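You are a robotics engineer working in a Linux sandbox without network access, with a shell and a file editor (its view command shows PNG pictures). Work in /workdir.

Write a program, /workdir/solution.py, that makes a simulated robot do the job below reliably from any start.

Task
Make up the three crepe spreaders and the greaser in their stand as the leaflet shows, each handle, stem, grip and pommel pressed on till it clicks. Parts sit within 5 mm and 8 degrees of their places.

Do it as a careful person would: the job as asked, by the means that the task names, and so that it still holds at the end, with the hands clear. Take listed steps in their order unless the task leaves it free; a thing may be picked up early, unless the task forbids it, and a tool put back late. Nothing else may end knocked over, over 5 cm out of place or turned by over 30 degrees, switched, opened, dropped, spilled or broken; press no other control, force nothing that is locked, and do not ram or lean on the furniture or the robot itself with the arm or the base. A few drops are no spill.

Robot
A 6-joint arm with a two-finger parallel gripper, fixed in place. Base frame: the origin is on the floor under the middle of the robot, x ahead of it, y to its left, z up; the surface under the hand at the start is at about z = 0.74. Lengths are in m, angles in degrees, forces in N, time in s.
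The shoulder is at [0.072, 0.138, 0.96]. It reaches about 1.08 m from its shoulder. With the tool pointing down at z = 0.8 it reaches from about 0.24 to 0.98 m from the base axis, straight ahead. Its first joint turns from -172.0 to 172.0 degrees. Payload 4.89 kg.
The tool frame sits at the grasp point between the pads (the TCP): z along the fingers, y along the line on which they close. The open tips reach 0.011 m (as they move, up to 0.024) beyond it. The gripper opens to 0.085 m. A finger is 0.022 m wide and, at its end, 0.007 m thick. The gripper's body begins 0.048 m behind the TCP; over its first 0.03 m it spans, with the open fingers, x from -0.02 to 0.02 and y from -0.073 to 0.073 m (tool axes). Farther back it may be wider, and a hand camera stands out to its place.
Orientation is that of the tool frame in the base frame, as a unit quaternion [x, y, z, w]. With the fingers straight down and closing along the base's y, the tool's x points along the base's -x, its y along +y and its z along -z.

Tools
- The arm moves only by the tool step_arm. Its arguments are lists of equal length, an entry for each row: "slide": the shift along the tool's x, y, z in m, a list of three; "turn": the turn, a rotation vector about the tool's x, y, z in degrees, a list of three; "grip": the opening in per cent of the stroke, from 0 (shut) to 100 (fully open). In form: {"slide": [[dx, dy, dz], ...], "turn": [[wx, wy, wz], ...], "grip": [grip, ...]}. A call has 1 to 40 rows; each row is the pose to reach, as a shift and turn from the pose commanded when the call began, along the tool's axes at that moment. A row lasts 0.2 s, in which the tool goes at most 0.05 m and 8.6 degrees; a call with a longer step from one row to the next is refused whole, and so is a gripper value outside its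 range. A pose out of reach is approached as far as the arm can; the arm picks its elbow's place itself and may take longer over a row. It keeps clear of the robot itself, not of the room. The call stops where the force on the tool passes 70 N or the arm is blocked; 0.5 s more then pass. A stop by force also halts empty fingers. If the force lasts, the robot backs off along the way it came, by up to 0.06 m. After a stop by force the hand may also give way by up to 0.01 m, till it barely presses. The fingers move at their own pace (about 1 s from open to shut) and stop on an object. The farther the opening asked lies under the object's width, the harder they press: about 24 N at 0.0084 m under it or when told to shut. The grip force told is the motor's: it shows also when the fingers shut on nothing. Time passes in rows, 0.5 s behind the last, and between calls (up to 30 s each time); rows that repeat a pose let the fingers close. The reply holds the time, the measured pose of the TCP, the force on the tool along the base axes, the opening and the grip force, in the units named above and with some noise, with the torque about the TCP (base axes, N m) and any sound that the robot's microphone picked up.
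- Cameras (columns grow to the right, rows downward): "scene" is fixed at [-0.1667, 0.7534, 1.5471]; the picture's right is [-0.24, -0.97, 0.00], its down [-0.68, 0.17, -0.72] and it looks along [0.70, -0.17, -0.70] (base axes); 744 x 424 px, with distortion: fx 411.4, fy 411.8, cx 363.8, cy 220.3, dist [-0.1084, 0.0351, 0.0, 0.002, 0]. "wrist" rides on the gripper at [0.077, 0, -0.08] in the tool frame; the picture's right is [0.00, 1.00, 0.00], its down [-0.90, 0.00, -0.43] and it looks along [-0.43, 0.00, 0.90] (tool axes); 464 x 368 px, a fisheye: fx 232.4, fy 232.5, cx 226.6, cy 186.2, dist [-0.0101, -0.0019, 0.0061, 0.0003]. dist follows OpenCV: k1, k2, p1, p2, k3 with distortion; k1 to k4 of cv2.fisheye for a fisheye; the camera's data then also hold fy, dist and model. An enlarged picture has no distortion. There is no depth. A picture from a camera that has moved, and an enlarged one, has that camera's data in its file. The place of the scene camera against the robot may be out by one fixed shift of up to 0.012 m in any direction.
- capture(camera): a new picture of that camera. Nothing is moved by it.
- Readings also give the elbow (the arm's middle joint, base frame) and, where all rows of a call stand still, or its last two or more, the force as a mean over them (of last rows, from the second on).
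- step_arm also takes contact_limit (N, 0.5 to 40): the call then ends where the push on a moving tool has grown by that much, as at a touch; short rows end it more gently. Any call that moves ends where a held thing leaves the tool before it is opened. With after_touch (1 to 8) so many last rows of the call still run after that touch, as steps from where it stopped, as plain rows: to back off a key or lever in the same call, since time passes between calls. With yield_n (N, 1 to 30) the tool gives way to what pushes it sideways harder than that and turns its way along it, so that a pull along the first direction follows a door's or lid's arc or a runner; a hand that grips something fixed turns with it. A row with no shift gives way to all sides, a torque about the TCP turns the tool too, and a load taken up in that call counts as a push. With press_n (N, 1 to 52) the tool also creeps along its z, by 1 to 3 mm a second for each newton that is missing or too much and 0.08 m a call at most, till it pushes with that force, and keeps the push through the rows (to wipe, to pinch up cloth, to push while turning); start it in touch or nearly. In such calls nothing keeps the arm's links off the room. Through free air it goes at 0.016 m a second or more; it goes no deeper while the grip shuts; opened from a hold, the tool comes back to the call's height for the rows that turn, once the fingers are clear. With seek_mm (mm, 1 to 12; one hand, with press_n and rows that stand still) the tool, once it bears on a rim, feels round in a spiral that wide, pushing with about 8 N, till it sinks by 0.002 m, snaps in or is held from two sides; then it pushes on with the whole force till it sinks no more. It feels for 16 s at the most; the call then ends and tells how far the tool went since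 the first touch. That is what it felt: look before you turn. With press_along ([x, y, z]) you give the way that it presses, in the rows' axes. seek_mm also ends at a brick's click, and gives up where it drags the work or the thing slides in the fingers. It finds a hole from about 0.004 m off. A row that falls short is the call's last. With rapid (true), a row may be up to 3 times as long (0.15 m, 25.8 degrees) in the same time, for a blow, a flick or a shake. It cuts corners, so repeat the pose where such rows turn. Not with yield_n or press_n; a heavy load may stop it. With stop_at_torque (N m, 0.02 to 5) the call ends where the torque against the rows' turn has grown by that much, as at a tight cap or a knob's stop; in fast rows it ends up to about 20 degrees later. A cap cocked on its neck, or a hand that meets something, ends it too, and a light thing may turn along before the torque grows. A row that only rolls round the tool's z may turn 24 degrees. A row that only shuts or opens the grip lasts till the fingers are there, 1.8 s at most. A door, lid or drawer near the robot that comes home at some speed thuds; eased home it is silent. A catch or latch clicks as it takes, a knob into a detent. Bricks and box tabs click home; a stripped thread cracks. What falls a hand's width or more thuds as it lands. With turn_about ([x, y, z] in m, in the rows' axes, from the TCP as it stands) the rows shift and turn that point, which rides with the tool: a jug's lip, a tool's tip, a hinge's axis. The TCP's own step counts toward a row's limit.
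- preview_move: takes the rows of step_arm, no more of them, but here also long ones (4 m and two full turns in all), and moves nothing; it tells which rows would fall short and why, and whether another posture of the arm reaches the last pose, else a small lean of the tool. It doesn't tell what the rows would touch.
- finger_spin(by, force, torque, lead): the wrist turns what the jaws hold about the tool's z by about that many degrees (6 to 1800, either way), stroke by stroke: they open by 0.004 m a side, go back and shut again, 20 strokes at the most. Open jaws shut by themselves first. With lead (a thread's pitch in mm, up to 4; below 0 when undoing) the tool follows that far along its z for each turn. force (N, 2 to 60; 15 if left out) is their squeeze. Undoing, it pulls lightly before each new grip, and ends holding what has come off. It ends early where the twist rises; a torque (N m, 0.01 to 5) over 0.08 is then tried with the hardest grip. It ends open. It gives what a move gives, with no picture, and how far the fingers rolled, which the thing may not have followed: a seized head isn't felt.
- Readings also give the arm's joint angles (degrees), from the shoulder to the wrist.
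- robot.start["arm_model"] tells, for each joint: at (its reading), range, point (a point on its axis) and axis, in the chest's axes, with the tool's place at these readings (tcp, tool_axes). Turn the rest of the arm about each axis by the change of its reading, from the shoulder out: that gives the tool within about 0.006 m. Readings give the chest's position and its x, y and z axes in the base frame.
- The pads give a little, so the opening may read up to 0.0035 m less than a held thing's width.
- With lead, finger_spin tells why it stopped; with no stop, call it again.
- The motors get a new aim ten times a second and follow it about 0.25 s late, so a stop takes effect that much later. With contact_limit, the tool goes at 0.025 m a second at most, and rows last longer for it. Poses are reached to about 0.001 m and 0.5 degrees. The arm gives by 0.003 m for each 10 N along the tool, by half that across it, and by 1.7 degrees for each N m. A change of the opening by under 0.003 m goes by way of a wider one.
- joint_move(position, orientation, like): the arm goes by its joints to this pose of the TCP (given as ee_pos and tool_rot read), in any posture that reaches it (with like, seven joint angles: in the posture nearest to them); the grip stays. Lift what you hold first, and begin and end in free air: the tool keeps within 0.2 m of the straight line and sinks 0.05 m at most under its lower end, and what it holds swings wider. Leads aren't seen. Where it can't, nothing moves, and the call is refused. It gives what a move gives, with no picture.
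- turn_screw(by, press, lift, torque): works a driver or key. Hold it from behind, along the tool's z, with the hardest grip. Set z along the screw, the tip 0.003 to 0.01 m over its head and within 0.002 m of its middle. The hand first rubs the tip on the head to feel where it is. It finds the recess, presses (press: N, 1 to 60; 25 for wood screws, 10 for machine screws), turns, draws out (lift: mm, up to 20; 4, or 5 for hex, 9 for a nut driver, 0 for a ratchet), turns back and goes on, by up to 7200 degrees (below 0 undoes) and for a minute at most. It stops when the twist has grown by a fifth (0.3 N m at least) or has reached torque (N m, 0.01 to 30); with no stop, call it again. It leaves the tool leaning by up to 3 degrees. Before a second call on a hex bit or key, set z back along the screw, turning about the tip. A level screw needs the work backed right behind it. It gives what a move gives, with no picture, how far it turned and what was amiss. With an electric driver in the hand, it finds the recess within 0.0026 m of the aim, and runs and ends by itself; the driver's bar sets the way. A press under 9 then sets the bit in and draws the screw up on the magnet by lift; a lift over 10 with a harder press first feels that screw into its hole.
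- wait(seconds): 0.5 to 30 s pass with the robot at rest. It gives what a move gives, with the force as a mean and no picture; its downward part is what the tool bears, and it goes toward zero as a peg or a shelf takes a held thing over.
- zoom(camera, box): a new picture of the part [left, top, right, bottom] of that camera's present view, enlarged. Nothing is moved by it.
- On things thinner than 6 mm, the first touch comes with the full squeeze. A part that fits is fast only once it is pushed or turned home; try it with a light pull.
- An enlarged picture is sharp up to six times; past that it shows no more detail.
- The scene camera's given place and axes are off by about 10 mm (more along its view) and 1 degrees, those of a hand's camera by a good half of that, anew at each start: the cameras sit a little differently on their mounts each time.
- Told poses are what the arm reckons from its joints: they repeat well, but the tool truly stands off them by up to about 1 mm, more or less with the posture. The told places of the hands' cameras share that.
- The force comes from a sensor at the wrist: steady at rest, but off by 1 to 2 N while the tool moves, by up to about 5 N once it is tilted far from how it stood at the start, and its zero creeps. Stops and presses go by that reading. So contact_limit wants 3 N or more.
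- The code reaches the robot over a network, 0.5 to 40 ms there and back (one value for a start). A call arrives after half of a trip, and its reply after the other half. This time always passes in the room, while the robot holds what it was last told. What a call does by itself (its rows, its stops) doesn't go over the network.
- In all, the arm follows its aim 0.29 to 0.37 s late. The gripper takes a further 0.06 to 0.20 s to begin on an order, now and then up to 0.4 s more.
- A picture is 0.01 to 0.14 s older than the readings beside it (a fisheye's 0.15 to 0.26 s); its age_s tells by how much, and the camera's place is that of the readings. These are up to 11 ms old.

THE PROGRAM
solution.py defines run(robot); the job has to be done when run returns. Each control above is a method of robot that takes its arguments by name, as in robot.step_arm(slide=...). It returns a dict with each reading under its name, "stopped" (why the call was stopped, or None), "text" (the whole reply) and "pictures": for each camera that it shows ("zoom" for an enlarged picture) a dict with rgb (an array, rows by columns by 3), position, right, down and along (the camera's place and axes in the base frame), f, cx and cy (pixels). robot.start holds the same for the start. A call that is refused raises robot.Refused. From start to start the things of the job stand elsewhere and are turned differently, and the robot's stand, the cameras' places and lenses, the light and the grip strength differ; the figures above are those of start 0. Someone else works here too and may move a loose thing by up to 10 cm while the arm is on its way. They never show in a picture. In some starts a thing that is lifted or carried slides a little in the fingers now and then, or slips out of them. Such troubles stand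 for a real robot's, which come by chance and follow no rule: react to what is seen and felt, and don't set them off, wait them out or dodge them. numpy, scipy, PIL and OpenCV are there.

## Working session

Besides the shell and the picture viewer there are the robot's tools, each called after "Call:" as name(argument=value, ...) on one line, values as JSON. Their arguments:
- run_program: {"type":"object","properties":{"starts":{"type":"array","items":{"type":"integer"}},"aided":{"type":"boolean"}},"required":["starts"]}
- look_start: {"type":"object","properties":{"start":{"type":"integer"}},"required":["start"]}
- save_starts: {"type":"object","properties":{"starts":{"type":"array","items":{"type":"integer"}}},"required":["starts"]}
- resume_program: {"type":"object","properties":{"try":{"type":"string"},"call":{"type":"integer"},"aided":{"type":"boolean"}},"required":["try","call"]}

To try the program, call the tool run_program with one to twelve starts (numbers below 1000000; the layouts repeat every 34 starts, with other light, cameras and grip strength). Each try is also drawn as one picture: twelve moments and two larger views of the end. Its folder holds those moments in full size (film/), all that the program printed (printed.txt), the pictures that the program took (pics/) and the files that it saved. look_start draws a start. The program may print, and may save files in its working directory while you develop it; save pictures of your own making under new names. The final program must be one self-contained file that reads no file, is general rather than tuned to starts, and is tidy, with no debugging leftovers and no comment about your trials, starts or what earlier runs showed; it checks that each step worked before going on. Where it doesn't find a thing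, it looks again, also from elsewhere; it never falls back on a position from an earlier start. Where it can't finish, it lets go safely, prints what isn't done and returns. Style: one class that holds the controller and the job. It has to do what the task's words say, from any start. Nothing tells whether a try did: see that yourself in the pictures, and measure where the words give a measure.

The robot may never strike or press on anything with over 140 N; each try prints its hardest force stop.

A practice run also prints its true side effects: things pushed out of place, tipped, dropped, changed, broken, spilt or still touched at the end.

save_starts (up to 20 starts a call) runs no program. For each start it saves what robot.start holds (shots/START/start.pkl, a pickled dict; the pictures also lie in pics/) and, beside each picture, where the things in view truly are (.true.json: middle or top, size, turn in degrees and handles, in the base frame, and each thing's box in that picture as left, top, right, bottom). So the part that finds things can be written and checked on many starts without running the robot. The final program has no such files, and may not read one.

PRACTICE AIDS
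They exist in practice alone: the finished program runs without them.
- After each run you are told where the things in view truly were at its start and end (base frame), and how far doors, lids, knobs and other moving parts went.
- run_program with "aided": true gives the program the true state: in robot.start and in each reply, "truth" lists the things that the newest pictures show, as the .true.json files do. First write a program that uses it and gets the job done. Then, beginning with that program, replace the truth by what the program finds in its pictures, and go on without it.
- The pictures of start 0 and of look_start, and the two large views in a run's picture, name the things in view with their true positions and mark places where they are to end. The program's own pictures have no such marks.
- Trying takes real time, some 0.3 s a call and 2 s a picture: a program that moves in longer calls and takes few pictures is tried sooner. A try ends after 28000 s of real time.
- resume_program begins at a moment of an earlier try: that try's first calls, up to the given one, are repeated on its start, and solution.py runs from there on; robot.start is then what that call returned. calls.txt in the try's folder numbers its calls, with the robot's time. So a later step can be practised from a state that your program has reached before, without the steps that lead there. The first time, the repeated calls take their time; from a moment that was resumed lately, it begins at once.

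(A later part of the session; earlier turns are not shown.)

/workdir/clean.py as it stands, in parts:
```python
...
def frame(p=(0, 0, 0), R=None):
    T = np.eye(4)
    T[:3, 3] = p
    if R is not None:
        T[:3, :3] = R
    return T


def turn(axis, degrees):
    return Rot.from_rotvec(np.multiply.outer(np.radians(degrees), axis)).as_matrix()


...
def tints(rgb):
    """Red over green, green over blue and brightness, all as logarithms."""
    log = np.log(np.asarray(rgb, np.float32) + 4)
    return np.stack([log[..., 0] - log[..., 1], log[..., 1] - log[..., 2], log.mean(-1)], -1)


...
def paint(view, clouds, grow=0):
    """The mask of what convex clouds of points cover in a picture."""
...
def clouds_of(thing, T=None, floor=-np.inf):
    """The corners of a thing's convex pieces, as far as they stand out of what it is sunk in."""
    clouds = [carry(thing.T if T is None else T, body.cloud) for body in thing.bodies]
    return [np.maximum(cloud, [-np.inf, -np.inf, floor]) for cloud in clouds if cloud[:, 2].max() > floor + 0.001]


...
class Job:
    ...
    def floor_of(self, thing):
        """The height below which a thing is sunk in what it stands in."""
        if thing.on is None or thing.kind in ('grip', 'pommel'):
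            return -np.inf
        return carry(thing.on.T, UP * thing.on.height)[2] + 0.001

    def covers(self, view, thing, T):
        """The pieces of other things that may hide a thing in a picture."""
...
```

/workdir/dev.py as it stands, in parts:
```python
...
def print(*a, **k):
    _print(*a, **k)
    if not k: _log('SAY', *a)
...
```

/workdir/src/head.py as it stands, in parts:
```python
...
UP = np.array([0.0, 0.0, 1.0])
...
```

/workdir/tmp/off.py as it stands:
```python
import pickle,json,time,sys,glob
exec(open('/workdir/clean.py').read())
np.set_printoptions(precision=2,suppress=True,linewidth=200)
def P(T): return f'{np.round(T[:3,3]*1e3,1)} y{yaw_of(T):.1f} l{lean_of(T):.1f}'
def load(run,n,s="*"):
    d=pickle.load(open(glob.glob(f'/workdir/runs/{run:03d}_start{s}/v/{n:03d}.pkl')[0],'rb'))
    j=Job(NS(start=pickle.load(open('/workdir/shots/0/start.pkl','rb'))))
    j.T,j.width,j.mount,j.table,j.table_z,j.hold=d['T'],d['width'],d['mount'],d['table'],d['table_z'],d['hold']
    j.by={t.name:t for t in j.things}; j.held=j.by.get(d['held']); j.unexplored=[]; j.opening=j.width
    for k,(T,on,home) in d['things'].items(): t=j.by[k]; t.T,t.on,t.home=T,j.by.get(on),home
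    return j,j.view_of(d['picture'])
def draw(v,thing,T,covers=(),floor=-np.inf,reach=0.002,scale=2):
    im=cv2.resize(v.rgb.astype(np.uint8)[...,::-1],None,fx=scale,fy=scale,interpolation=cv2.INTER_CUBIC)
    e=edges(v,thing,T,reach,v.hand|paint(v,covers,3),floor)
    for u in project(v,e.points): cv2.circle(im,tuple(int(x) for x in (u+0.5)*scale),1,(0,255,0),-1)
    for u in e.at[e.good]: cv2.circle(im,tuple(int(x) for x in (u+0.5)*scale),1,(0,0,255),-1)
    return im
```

View /workdir/tmp/m.png

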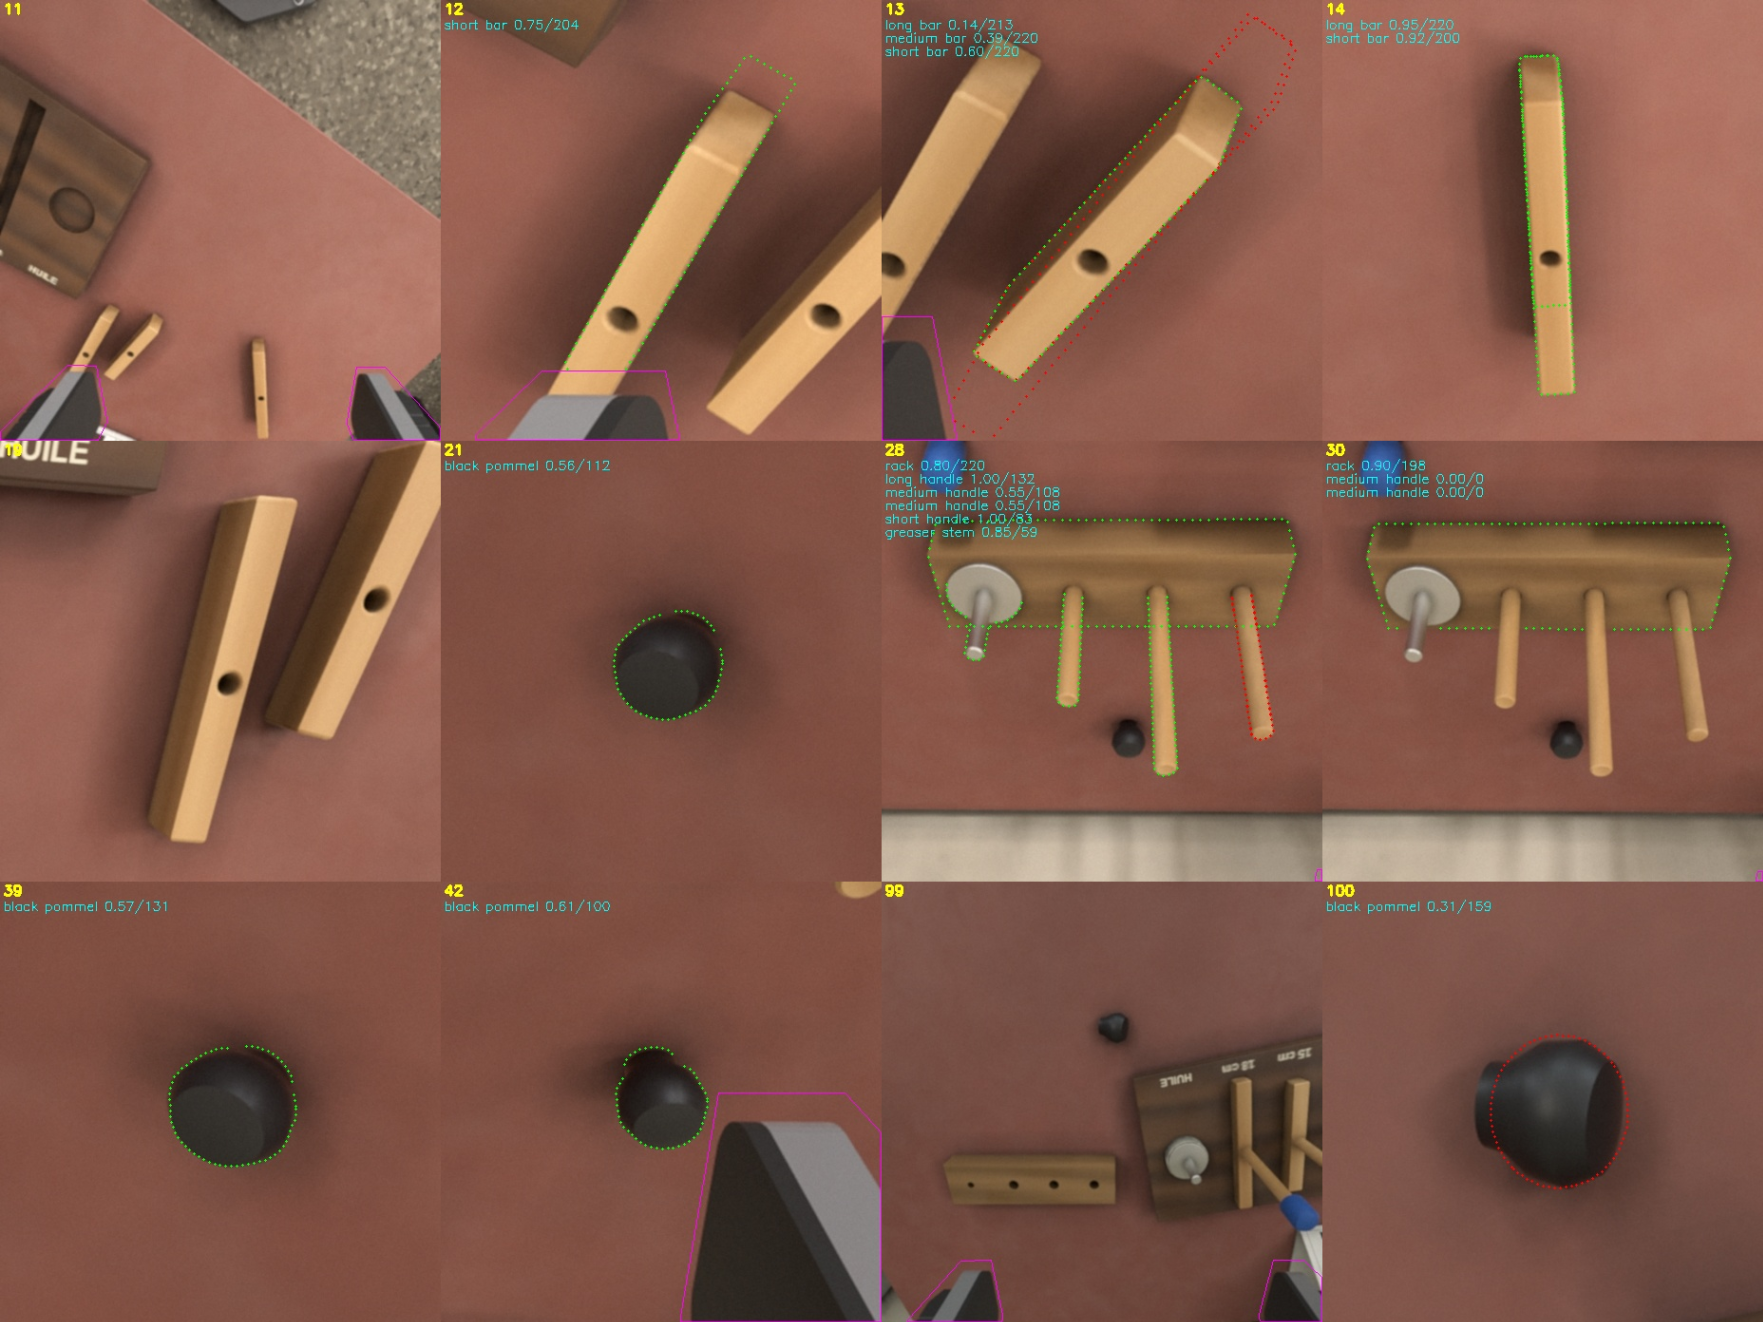

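```bash
cd /workdir && cat > tmp/stats.py <<'E'
exec(open('/workdir/tmp/off.py').read())
import collections,re
out=collections.defaultdict(lambda: collections.defaultdict(list))
for run in (11,12,13):
  for dd in sorted(glob.glob(f'runs/{run:03d}_start*')):
    s=int(dd.split('start')[1]); log=open(dd+('/log.txt' if run>11 else '/printed.txt')).read()
    seen=set()
    for m in re.finditer(r' v(\d+) fit ([a-z ]+) (\d\.\d\d)/(\d+) \[([^\]]*)\] y(\S+) l(\S+) .*?(?:err\[([^\]]*)\])?$',log,re.M):
        n,name=int(m[1]),m[2]
        if (n,name) in seen or name in('leaflet',) or n<11 or not m[8] and name!='rack': continue
        if m[8] and np.linalg.norm([float(x) for x in m[8].split()])>3.5: continue
        if float(m[7])>1: continue
        seen.add((n,name))
        try: j,v=load(run,n,s)
        except Exception: continue
        t=j.by[name]; T=frame(np.array([float(x) for x in m[5].split()])/1e3,turn(UP,float(m[6])))
        if t is j.held and t.kind=='puck': continue
        if t.kind=='stand':
            msk=paint(v,clouds_of(t,T),-5)>(paint(v,[c for o in j.parts if o.T is not None for c in clouds_of(o,j.T@j.hold if o is j.held else None)],10)|v.hand)
        else:
            msk=paint(v,clouds_of(t,T,j.floor_of(t)),-3)>(v.hand|paint(v,j.covers(v,t,T),3))
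        tint=tints(cv2.GaussianBlur(v.rgb,(0,0),1.2))-v.table
        key=t.kind if t.kind!='grip' else t.colour
        if msk.sum()>300: out[key][s].append(tint[msk][::max(1,msk.sum()//1500)])
        if t.on is None and t is not j.held and t.kind in('bar','grip','pommel','puck') and (t.T is not None):
            known=paint(v,[c for o in j.things if o.T is not None for c in clouds_of(o)],8)|v.hand
            ringm=paint(v,clouds_of(t,T),25)>(paint(v,clouds_of(t,T),5)|known)
            if ringm.sum()>300: out['table'][s].append(tint[ringm][::max(1,ringm.sum()//1500)])
out={k:{s:np.concatenate(a) for s,a in d.items()} for k,d in out.items()}
pickle.dump(out,open('tmp/tints.pkl','wb'))
import matplotlib
E
python tmp/stats.py 2>&1 | tail -1; cat > tmp/t2.py <<'E'
import pickle,numpy as np,cv2
out=pickle.load(open('tmp/tints.pkl','rb'))
for k,d in out.items():
    lo=np.array([np.percentile(a,2,axis=0) for a in d.values()]); hi=np.array([np.percentile(a,98,axis=0) for a in d.values()]); md=np.array([np.median(a,axis=0) for a in d.values()])
    print(f'{k:7s}',len(d),' | '.join(f'{lo[:,c].min():.2f} {np.median(lo[:,c]):.2f} [{md[:,c].min():.2f} {md[:,c].max():.2f}] {np.median(hi[:,c]):.2f} {hi[:,c].max():.2f}' for c in range(3)))
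cols={'table':(80,80,220),'stand':(40,90,130),'bar':(0,220,255),'handle':(0,255,120),'rack':(200,160,0),'pommel':(255,0,255),'puck':(255,255,255),'stem':(150,150,150)}
ims=[]
for a,b,ra,rb in ((0,1,(-0.7,0.5),(-0.4,0.8)),(2,1,(-2,1.2),(-0.4,0.8)),(2,0,(-2,1.2),(-0.7,0.5))):
    im=np.zeros((600,600,3),np.float32)
    for k,c in cols.items():
        x=np.concatenate(list(out[k].values()))
        H=np.histogram2d(x[:,b],x[:,a],150,[rb,ra])[0][::-1]/len(x)
        H=cv2.resize(cv2.GaussianBlur(H.astype(np.float32),(0,0),1),(600,600))
        srt=np.sort(H.ravel())[::-1]; cs=np.cumsum(srt)/srt.sum()
        for q,w in ((0.8,2),(0.98,1)):
            cs_,_=cv2.findContours((H>srt[np.searchsorted(cs,q)]).astype(np.uint8),cv2.RETR_LIST,cv2.CHAIN_APPROX_NONE); cv2.drawContours(im,cs_,-1,c,w)
    for v in np.arange(-2,1.2,0.2 if a==0 else 0.4):
        cv2.putText(im,f'{v:.1f}',(int((v-ra[0])/(ra[1]-ra[0])*600)-12,595),0,0.45,(255,255,255))
    for v in np.arange(-1,1,0.1):
        cv2.putText(im,f'{v:.1f}-',(2,int(600-(v-rb[0])/(rb[1]-rb[0])*600)+4),0,0.45,(255,255,255))
    ims.append(im)
for i,(k,c) in enumerate(cols.items()): cv2.putText(ims[0],k,(520,20+18*i),0,0.5,c)
cv2.imwrite('tmp/m.png',np.hstack(ims))
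E
python tmp/t2.py
```

```text
ModuleNotFoundError: No module named 'matplotlib'
bar     20 -0.22 -0.19 [-0.17 -0.15] -0.08 -0.04 | 0.17 0.20 [0.25 0.27] 0.33 0.36 | -0.81 -0.70 [0.20 0.41] 0.54 0.64
rack    20 -0.37 -0.36 [-0.14 -0.11] -0.10 -0.05 | -0.05 -0.03 [0.24 0.27] 0.32 0.38 | -1.08 -0.34 [-0.19 0.07] 0.44 0.56
red     20 0.26 0.33 [0.59 0.65] 0.74 0.79 | -0.10 -0.06 [-0.00 0.04] 0.11 0.15 | -1.56 -1.22 [-0.42 -0.09] 0.10 0.38
green   20 -1.26 -1.15 [-1.10 -0.98] -0.73 -0.58 | 0.24 0.30 [0.41 0.44] 0.50 0.55 | -1.66 -1.19 [-0.40 -0.12] 0.10 0.29
blue    20 -0.96 -0.92 [-0.86 -0.77] -0.49 -0.28 | -0.73 -0.70 [-0.66 -0.60] -0.43 -0.39 | -1.35 -1.11 [-0.38 -0.06] 0.18 0.34
pommel  20 -0.42 -0.41 [-0.35 -0.32] -0.06 0.04 | -0.18 -0.16 [-0.10 -0.07] 0.01 0.02 | -1.64 -1.38 [-0.83 -0.57] -0.20 0.06
puck    20 -0.40 -0.38 [-0.35 -0.33] -0.32 -0.29 | -0.09 -0.07 [-0.00 0.02] 0.04 0.06 | -0.36 -0.16 [0.44 0.66] 0.67 0.83
handle  20 -0.21 -0.19 [-0.16 -0.14] -0.10 -0.07 | 0.17 0.20 [0.26 0.29] 0.34 0.35 | -1.20 -0.83 [0.13 0.46] 0.52 0.69
table   20 -0.09 -0.04 [-0.00 0.02] 0.06 0.09 | -0.08 -0.04 [0.00 0.02] 0.05 0.08 | -0.85 -0.59 [-0.30 -0.03] 0.12 0.25
stand   19 -0.35 -0.26 [-0.17 -0.14] -0.07 -0.01 | -0.05 -0.01 [0.05 0.11] 0.21 0.26 | -1.82 -1.54 [-0.41 -0.16] 0.11 0.61
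stem    20 -0.40 -0.38 [-0.36 -0.27] -0.19 -0.08 | -0.12 -0.10 [-0.06 -0.02] 0.03 0.08 | -1.13 -0.84 [0.14 0.41] 0.60 0.85[ WARN:0@0.691] global loadsave.cpp:1063 imwrite_ Unsupported depth image for selected encoder is fallbacked to CV_8U.
```

View /workdir/tmp/m.png

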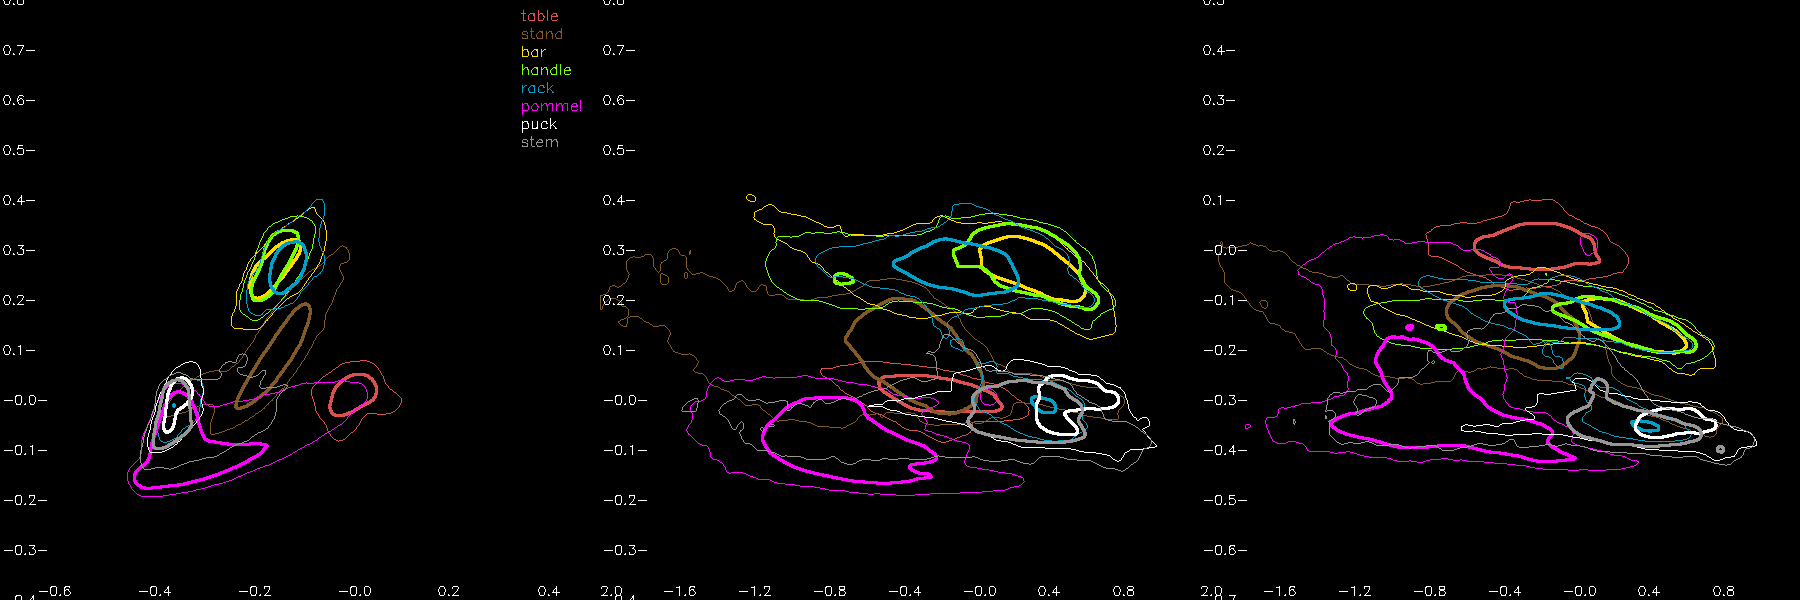

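```bash
cd /workdir && wc -l src/*.py dev.py && cat build.sh && cat src/head.py src/vision.py
```

```text
  128 src/detect.py
   47 src/head.py
  144 src/job0.py
  271 src/job1.py
  113 src/plan.py
  307 src/see.py
  157 src/things.py
  251 src/vision.py
  107 dev.py
 1525 total
#!/bin/bash
cd /workdir
cat src/head.py src/vision.py src/things.py src/detect.py src/job0.py src/plan.py src/see.py src/job1.py > clean.py
if [ "$1" = final ]; then cp clean.py solution.py; else cat clean.py dev.py > solution.py; fi
python -c "import ast;ast.parse(open('solution.py').read())" && python -m pyflakes clean.py 2>/dev/null; wc -l solution.py
"""Makes up three crepe spreaders and a greaser in their stand, in the order of the leaflet."""
from itertools import permutations
from types import SimpleNamespace as NS

import cv2
import numpy as np
from scipy.ndimage import gaussian_filter1d
from scipy.optimize import least_squares
from scipy.spatial.transform import Rotation as Rot

MM = 0.001
UP = np.array([0.0, 0.0, 1.0])

# The stand, in its own frame: (x, bar length) of each slot, the well, and their heights.
SLOTS = ((-0.112, 0.12), (-0.045, 0.15), (0.022, 0.18))
WELL_X, SEAT_Y = 0.098, 0.006
STAND_TOP, SLOT_FLOOR, WELL_FLOOR = 0.032, 0.014, 0.021

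# The drilled block that holds the handles and the stem: x of its holes, and the height of the parts' feet.
RACK_HOLES, RACK_FLOOR = (-0.0902, -0.0316, 0.0261), 0.008
RACK_STEM, RACK_STEM_FLOOR = 0.088, 0.02

# Spans of the three tints of each colour, relative to the table top.
COLOURS = {
    'table': ((-0.07, 0.14), (-0.09, 0.09), (-1.2, 0.6)),
    'stand': ((-0.32, -0.05), (-0.02, 0.27), (-2.5, -0.1)),
    'wood': ((-0.36, 0.06), (0.16, 0.7), (-0.12, 2)),
    'rack': ((-0.3, 0.06), (0.2, 0.7), (-0.8, 2)),
    'shaded wood': ((-0.36, 0.06), (0.17, 0.7), (-1.4, 2)),
    'red': ((0.25, 2), (-0.3, 0.3), (-2, 2)),
    'green': ((-2, -0.55), (0.1, 1.2), (-2, 2)),
    'blue': ((-2, -0.45), (-2, -0.33), (-2, 2)),
    'black': ((-0.6, -0.17), (-0.35, 0.02), (-3, -0.15)),
    'pale': ((-0.55, -0.22), (-0.2, 0.14), (-0.15, 2)),
    'steel': ((-0.6, -0.14), (-0.25, 0.14), (-0.7, 2)),
}

STROKE = 0.085           # the gripper's widest opening
LEAST_BEND = 12          # degrees that the elbow keeps from straight
PAD_DEPTH = 0.014        # from the finger tips to the point of the pads that holds a part
FINGER_GAP = 0.016       # how much wider than a part the fingers open
HOVER = 0.05             # how far over a grasp or a seat the hand stops to look
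# Offsets (ahead, aside, spin) by which one try after another feels for a seat, in units of the part's play.
PROBES = ((0, 0, 0), (0, 0, 0), (1, 0, 0), (-1, 0, 0), (0, 1, 0), (0, -1, 0), (2, 0, 1), (-2, 0, -1), (0, 0, 0))
TILTS = (0, 8, -8, 16, -16, 24, -24, 32, -32, 39, -39, 45, -45, 51, -51, 57, -57, 63, -63)


# ---------------------------------------------------------------- shapes

def lathe(*rings):
    """A convex round body from (radius, height) rings in mm."""
    a = np.linspace(0, 2 * np.pi, 48, endpoint=False)
    cloud = np.concatenate([np.c_[r * np.cos(a), r * np.sin(a), np.full(len(a), z)] for r, z in rings])
    return NS(cloud=cloud * MM, round=True)


def brick(x, y, z, bevel=0.0):
    """A box from its three (low, high) spans in mm, with bevelled edges."""
    cloud = [[s[k] + (0 if axis == j else bevel * (1 - 2 * k)) for j, (s, k) in enumerate(zip((x, y, z), corner))]
             for corner in np.ndindex(2, 2, 2) for axis in range(3)]
    return NS(cloud=np.unique(cloud, axis=0) * MM, round=False)


def frame(p=(0, 0, 0), R=None):
    T = np.eye(4)
    T[:3, 3] = p
    if R is not None:
        T[:3, :3] = R
    return T


def turn(axis, degrees):
    return Rot.from_rotvec(np.multiply.outer(np.radians(degrees), axis)).as_matrix()


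def carry(T, points):
    return points @ T[:3, :3].T + T[:3, 3]


def yaw_of(T):
    return np.degrees(np.arctan2(T[1, 0], T[0, 0]))


def lean_of(T):
    return np.degrees(np.arccos(np.clip(T[2, 2], -1, 1)))


def wrap(degrees):
    return (degrees + 180) % 360 - 180


def nudged(T, x, pivot):
    """T shifted by x[:3] and turned by the rotation vector x[3:] about the pivot."""
    R = Rot.from_rotvec(x[3:]).as_matrix()
    return frame(pivot + x[:3] - R @ pivot, R) @ T


def between(A, B, shares):
    """Poses on the straight way from A to B."""
    w = Rot.from_matrix(B[:3, :3] @ A[:3, :3].T).as_rotvec()
    return [nudged(A, np.r_[B[:3, 3] - A[:3, 3], w] * share, A[:3, 3]) for share in shares]


def apart(A, B):
    """The distance and the angle between two poses."""
    return np.linalg.norm(B[:3, 3] - A[:3, 3]), np.degrees(Rot.from_matrix(B[:3, :3] @ A[:3, :3].T).magnitude())


def raised(T, height):
    return frame(UP * height) @ T


# ---------------------------------------------------------------- pictures

def tints(rgb):
    """Red over green, green over blue and brightness, all as logarithms."""
    log = np.log(np.asarray(rgb, np.float32) + 4)
    return np.stack([log[..., 0] - log[..., 1], log[..., 1] - log[..., 2], log.mean(-1)], -1)


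def likeness(tint, colour):
    """How well tints, taken relative to the table top, match a colour: 0 to 1."""
    low, high = np.array(COLOURS[colour], np.float32).T
    inside = np.minimum(tint - low, high - tint) / np.array([0.05, 0.05, 0.2], np.float32)
    return np.clip(0.5 + inside.min(-1), 0, 1)


def place_of(picture):
    return frame(picture['position'], Rot.from_matrix(np.c_[picture['right'], picture['down'], picture['along']]).as_matrix())


def project(view, points):
    q = (points - view.T[:3, 3]) @ view.T[:3, :3]
    x = q[..., :2] / np.maximum(q[..., 2:], 0.004)
    if view.dist is not None:
        r2 = np.minimum((x * x).sum(-1, keepdims=True), 1.6)
        x = x * (1 + view.dist[0] * r2 + view.dist[1] * r2 * r2)
    return x * view.f + view.centre


def ground(view, pixel, z):
    """The point at height z that a pixel of an undistorted picture shows."""
    ray = view.T[:3, :3] @ np.r_[(np.asarray(pixel) - view.centre) / view.f, 1]
    return view.T[:3, 3] + ray * (z - view.T[2, 3]) / min(ray[2], -0.05)


def sample(image, uv):
    """Values of an image at pixel places of any shape; nought outside it."""
    flat = np.clip(uv.reshape(-1, 2), -9, 9999).astype(np.float32)
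    rows = np.resize(flat, (max(1, -(-len(flat) // 512)), 512, 2))
    out = cv2.remap(image, rows, None, cv2.INTER_LINEAR)
    return out.reshape((-1,) + image.shape[2:])[:len(flat)].reshape(uv.shape[:-1] + image.shape[2:])


def paint(view, clouds, grow=0):
    """The mask of what convex clouds of points cover in a picture."""
    mask = np.zeros(view.rgb.shape[:2], np.uint8)
    for cloud in clouds:
        if ((cloud - view.T[:3, 3]) @ view.T[:3, 2]).max() > 0.01:
            corners = np.clip(project(view, cloud), -20000, 20000)
            cv2.fillConvexPoly(mask, cv2.convexHull(np.round(corners).astype(np.int32)), 1)
    if grow:
        kernel = np.ones((2 * abs(grow) + 1,) * 2, np.uint8)
        mask = cv2.dilate(mask, kernel) if grow > 0 else cv2.erode(mask, kernel)
    return mask


def clouds_of(thing, T=None, floor=-np.inf):
    """The corners of a thing's convex pieces, as far as they stand out of what it is sunk in."""
    clouds = [carry(thing.T if T is None else T, body.cloud) for body in thing.bodies]
    return [np.maximum(cloud, [-np.inf, -np.inf, floor]) for cloud in clouds if cloud[:, 2].max() > floor + 0.001]


def outline(view, thing, T):
    """Points on a thing's outline and their outward normals in the picture."""
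    clouds = clouds_of(thing, T)
    points, normals = [], []
    hulls = [cv2.convexHull(project(view, cloud).astype(np.float32), returnPoints=False)[:, 0] for cloud in clouds]
    for k, (cloud, hull) in enumerate(zip(clouds, hulls)):
        ring = cloud[np.r_[hull, hull[0]]]
        uv = project(view, ring)
        edge = np.diff(uv, axis=0)
        run = np.r_[0, np.cumsum(np.linalg.norm(edge, axis=1) + 1e-9)]
        at = np.linspace(0, run[-1], int(np.clip(run[-1] / 3, 24, 220)), endpoint=False)
        i = np.searchsorted(run, at, 'right') - 1
        share = ((at - run[i]) / (run[i + 1] - run[i]))[:, None]
        depth = np.maximum((ring - view.T[:3, 3]) @ view.T[:3, 2], 0.004)[:, None]
        share = share * depth[i] / (share * depth[i] + (1 - share) * depth[i + 1])
        point = ring[i] * (1 - share) + ring[i + 1] * share
        normal = edge[i, ::-1] * [1, -1] / (run[i + 1] - run[i])[:, None]
        spot = project(view, point)
        normal *= np.sign(((spot - uv.mean(0)) * normal).sum(1))[:, None]
        free = sample(paint(view, clouds[:k] + clouds[k + 1:], 2), spot) == 0
        points.append(point[free])
        normals.append(normal[free])
    return np.concatenate(points), np.concatenate(normals)


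def rims(view, T):
    """Points on the edges of the stand's top, their normals, and which lie on its outer edge."""
    rows = []
    for x, y, w, l in [(x, SEAT_Y, 0.0096, l / 2 + 0.0009) for x, l in SLOTS] + [(0, 0, 0.15, 0.11)]:
        outer = w > 0.1
        for s in (-1, 1):
            rows += [(x + s * w, y + t, s, 0, outer) for t in np.linspace(0.003 - l, l - 0.003, 30)]
            rows += [(x + t, y + s * l, 0, s, outer) for t in np.linspace(0.003 - w, w - 0.003, 30 if outer else 8)]
    for a in np.linspace(0, 2 * np.pi, 48, endpoint=False):
        rows.append((WELL_X + 0.0285 * np.cos(a), SEAT_Y + 0.0285 * np.sin(a), np.cos(a), np.sin(a), False))
    rows = np.array(rows, float)
    points = carry(T, np.c_[rows[:, :2], np.full(len(rows), STAND_TOP)])
    out = rows[:, 2:4] @ T[:3, :2].T
    spot = project(view, points)
    along = project(view, points + 1e-4 * np.cross(UP, out)) - spot
    normals = along[:, ::-1] * [1, -1] / (np.linalg.norm(along, axis=1)[:, None] + 1e-12)
    normals *= np.sign(((project(view, points + 1e-4 * out) - spot) * normals).sum(1))[:, None]
    outer = rows[:, 4] > 0
    keep = ~outer | (((view.T[:3, 3] - points) * out).sum(1) < -0.005)
    return points[keep], normals[keep], outer[keep]


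def edges(view, thing, T, reach, hidden, floor=-np.inf):
    """Where a picture shows a thing's edges, searched within reach (m) of where T puts them."""
    if thing.kind == 'stand':
        points, normals, outer = rims(view, T)
    else:
        points, normals = outline(view, thing, T)
        outer = np.ones(len(points), bool)
    spot = project(view, points)
    far = np.linalg.norm(points - view.T[:3, 3], axis=1)
    keep = (points[:, 2] > floor) & (sample(1 - hidden, spot) > 0) & (spot.min(1) > 5) & (spot < np.subtract(hidden.shape[::-1], 6)).all(1)
    points, normals, outer, spot, far = (a[keep] for a in (points, normals, outer, spot, far))
    if not len(points):
        return NS(points=points, normals=normals, at=spot, good=outer)
    scale = view.f / np.median(far)
    span = float(np.clip(reach * scale, 2.5, 90))
    deep = int(np.clip((0.009 if thing.colour == 'black' else 0.005) * scale, 6, 90))
    steps = np.arange(-span - deep / 2, span + 3.01, 0.5)
    line = spot[:, None] + normals[:, None] * steps[:, None]
    side = (normals[:, ::-1] * [1, -1])[:, None]
    rgb = sum(sample(view.rgb, line + side * k) for k in (-1.2, 0, 1.2)) / 3
    slope = gaussian_filter1d(np.sqrt(rgb + 4), 1.6, axis=1, order=1) * 2
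    tint = tints(gaussian_filter1d(rgb, 1.6, axis=1)) - view.table
    if thing.kind == 'stand':
        score = np.where(outer[:, None], slope[..., 0] + slope[..., 2] - 2 * slope[..., 1], slope.mean(-1) * 1.7)
    else:
        like = likeness(tint, thing.colour)
        within = np.max([np.roll(like, k, 1) for k in np.linspace(4, deep, 5).astype(int)], 0)
        score = np.linalg.norm(slope, axis=-1) * within * (1 - 0.85 * np.roll(like, -5, 1))
        if thing.colour == 'black':
            score *= np.where(slope.sum(-1) > 0, 1, 0.3)
    score[:, :deep] = score[:, -5:] = 0
    score *= sample(1 - hidden, line)
    i = np.clip((score / (1 + (steps / span) ** 2)).argmax(1), 5, len(steps) - 6)
    row = np.arange(len(i))
    sharp = score if thing.kind == 'stand' else np.linalg.norm(slope, axis=-1)
    i = i - 2 + np.stack([sharp[row, i + k] for k in range(-2, 3)]).argmax(0)
    a, b, c = (sharp[row, i + k] for k in (-1, 0, 1))
    offset = steps[i] + np.clip(0.25 * (a - c) / np.minimum(a - 2 * b + c, -1e-6), -0.5, 0.5)
    good = (score.max(1) > 0.12) & (b >= np.maximum(a, c))
    return NS(points=points, normals=normals, at=spot + normals * offset[:, None], good=good)


def fit(views, thing, T, slack, reach, covers=(), floor=-np.inf, about=None):
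    """Fits a thing's pose to its edges in pictures.

    slack tells how far it may be from T: three shifts (m) and three turns (degrees) in the frame about.
    Returns the pose, the share of the visible edge that bears it out, and the length of that edge in points.
    """
    about = frame(carry(T, thing.middle)) if about is None else about
    basis = np.kron(np.eye(2), about[:3, :3]) * np.r_[slack[:3], np.radians(slack[3:])]
    pivot = about[:3, 3]
    hidden = [view.hand | paint(view, covers, 3) for view in views]
    x, pose, share, count = np.zeros(6), T, 0.0, 0
    for span in [reach * 0.55 ** k for k in range(12) if reach * 0.55 ** k > 0.0007] + [0.0007] * 2:
        found = [edges(view, thing, pose, span, mask, floor) for view, mask in zip(views, hidden)]
        count = sum(len(e.good) for e in found)
        if sum(e.good.sum() for e in found) < 8:
            return NS(T=pose, share=0.0, count=count)
        local = [carry(np.linalg.inv(pose), e.points[e.good]) for e in found]

        def misfit(x):
            moved = nudged(T, basis @ x, pivot)
            return np.concatenate([((project(view, carry(moved, p)) - e.at[e.good]) * e.normals[e.good]).sum(1)
                                   for view, p, e in zip(views, local, found)])

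        scale = max(0.8, 0.35 * span * views[0].f / np.linalg.norm(pivot - views[0].T[:3, 3]))
        r = misfit(x)
        J = np.stack([misfit(x + 1e-3 * e) - r for e in np.eye(6)], 1) / 1e-3
        step = np.zeros(6)
        for _ in range(6):
            weight = 1 / (1 + ((r + J @ step) / scale) ** 2) ** 1.5 / (2 * scale) ** 2
            step = -np.linalg.solve((J.T * weight) @ J + np.eye(6), (J.T * weight) @ r + x)
        x = x + step
        pose = nudged(T, basis @ x, pivot)
        share = float((abs(misfit(x)) < 2 * scale).sum() / count)
    return NS(T=pose, share=share, count=count)
```

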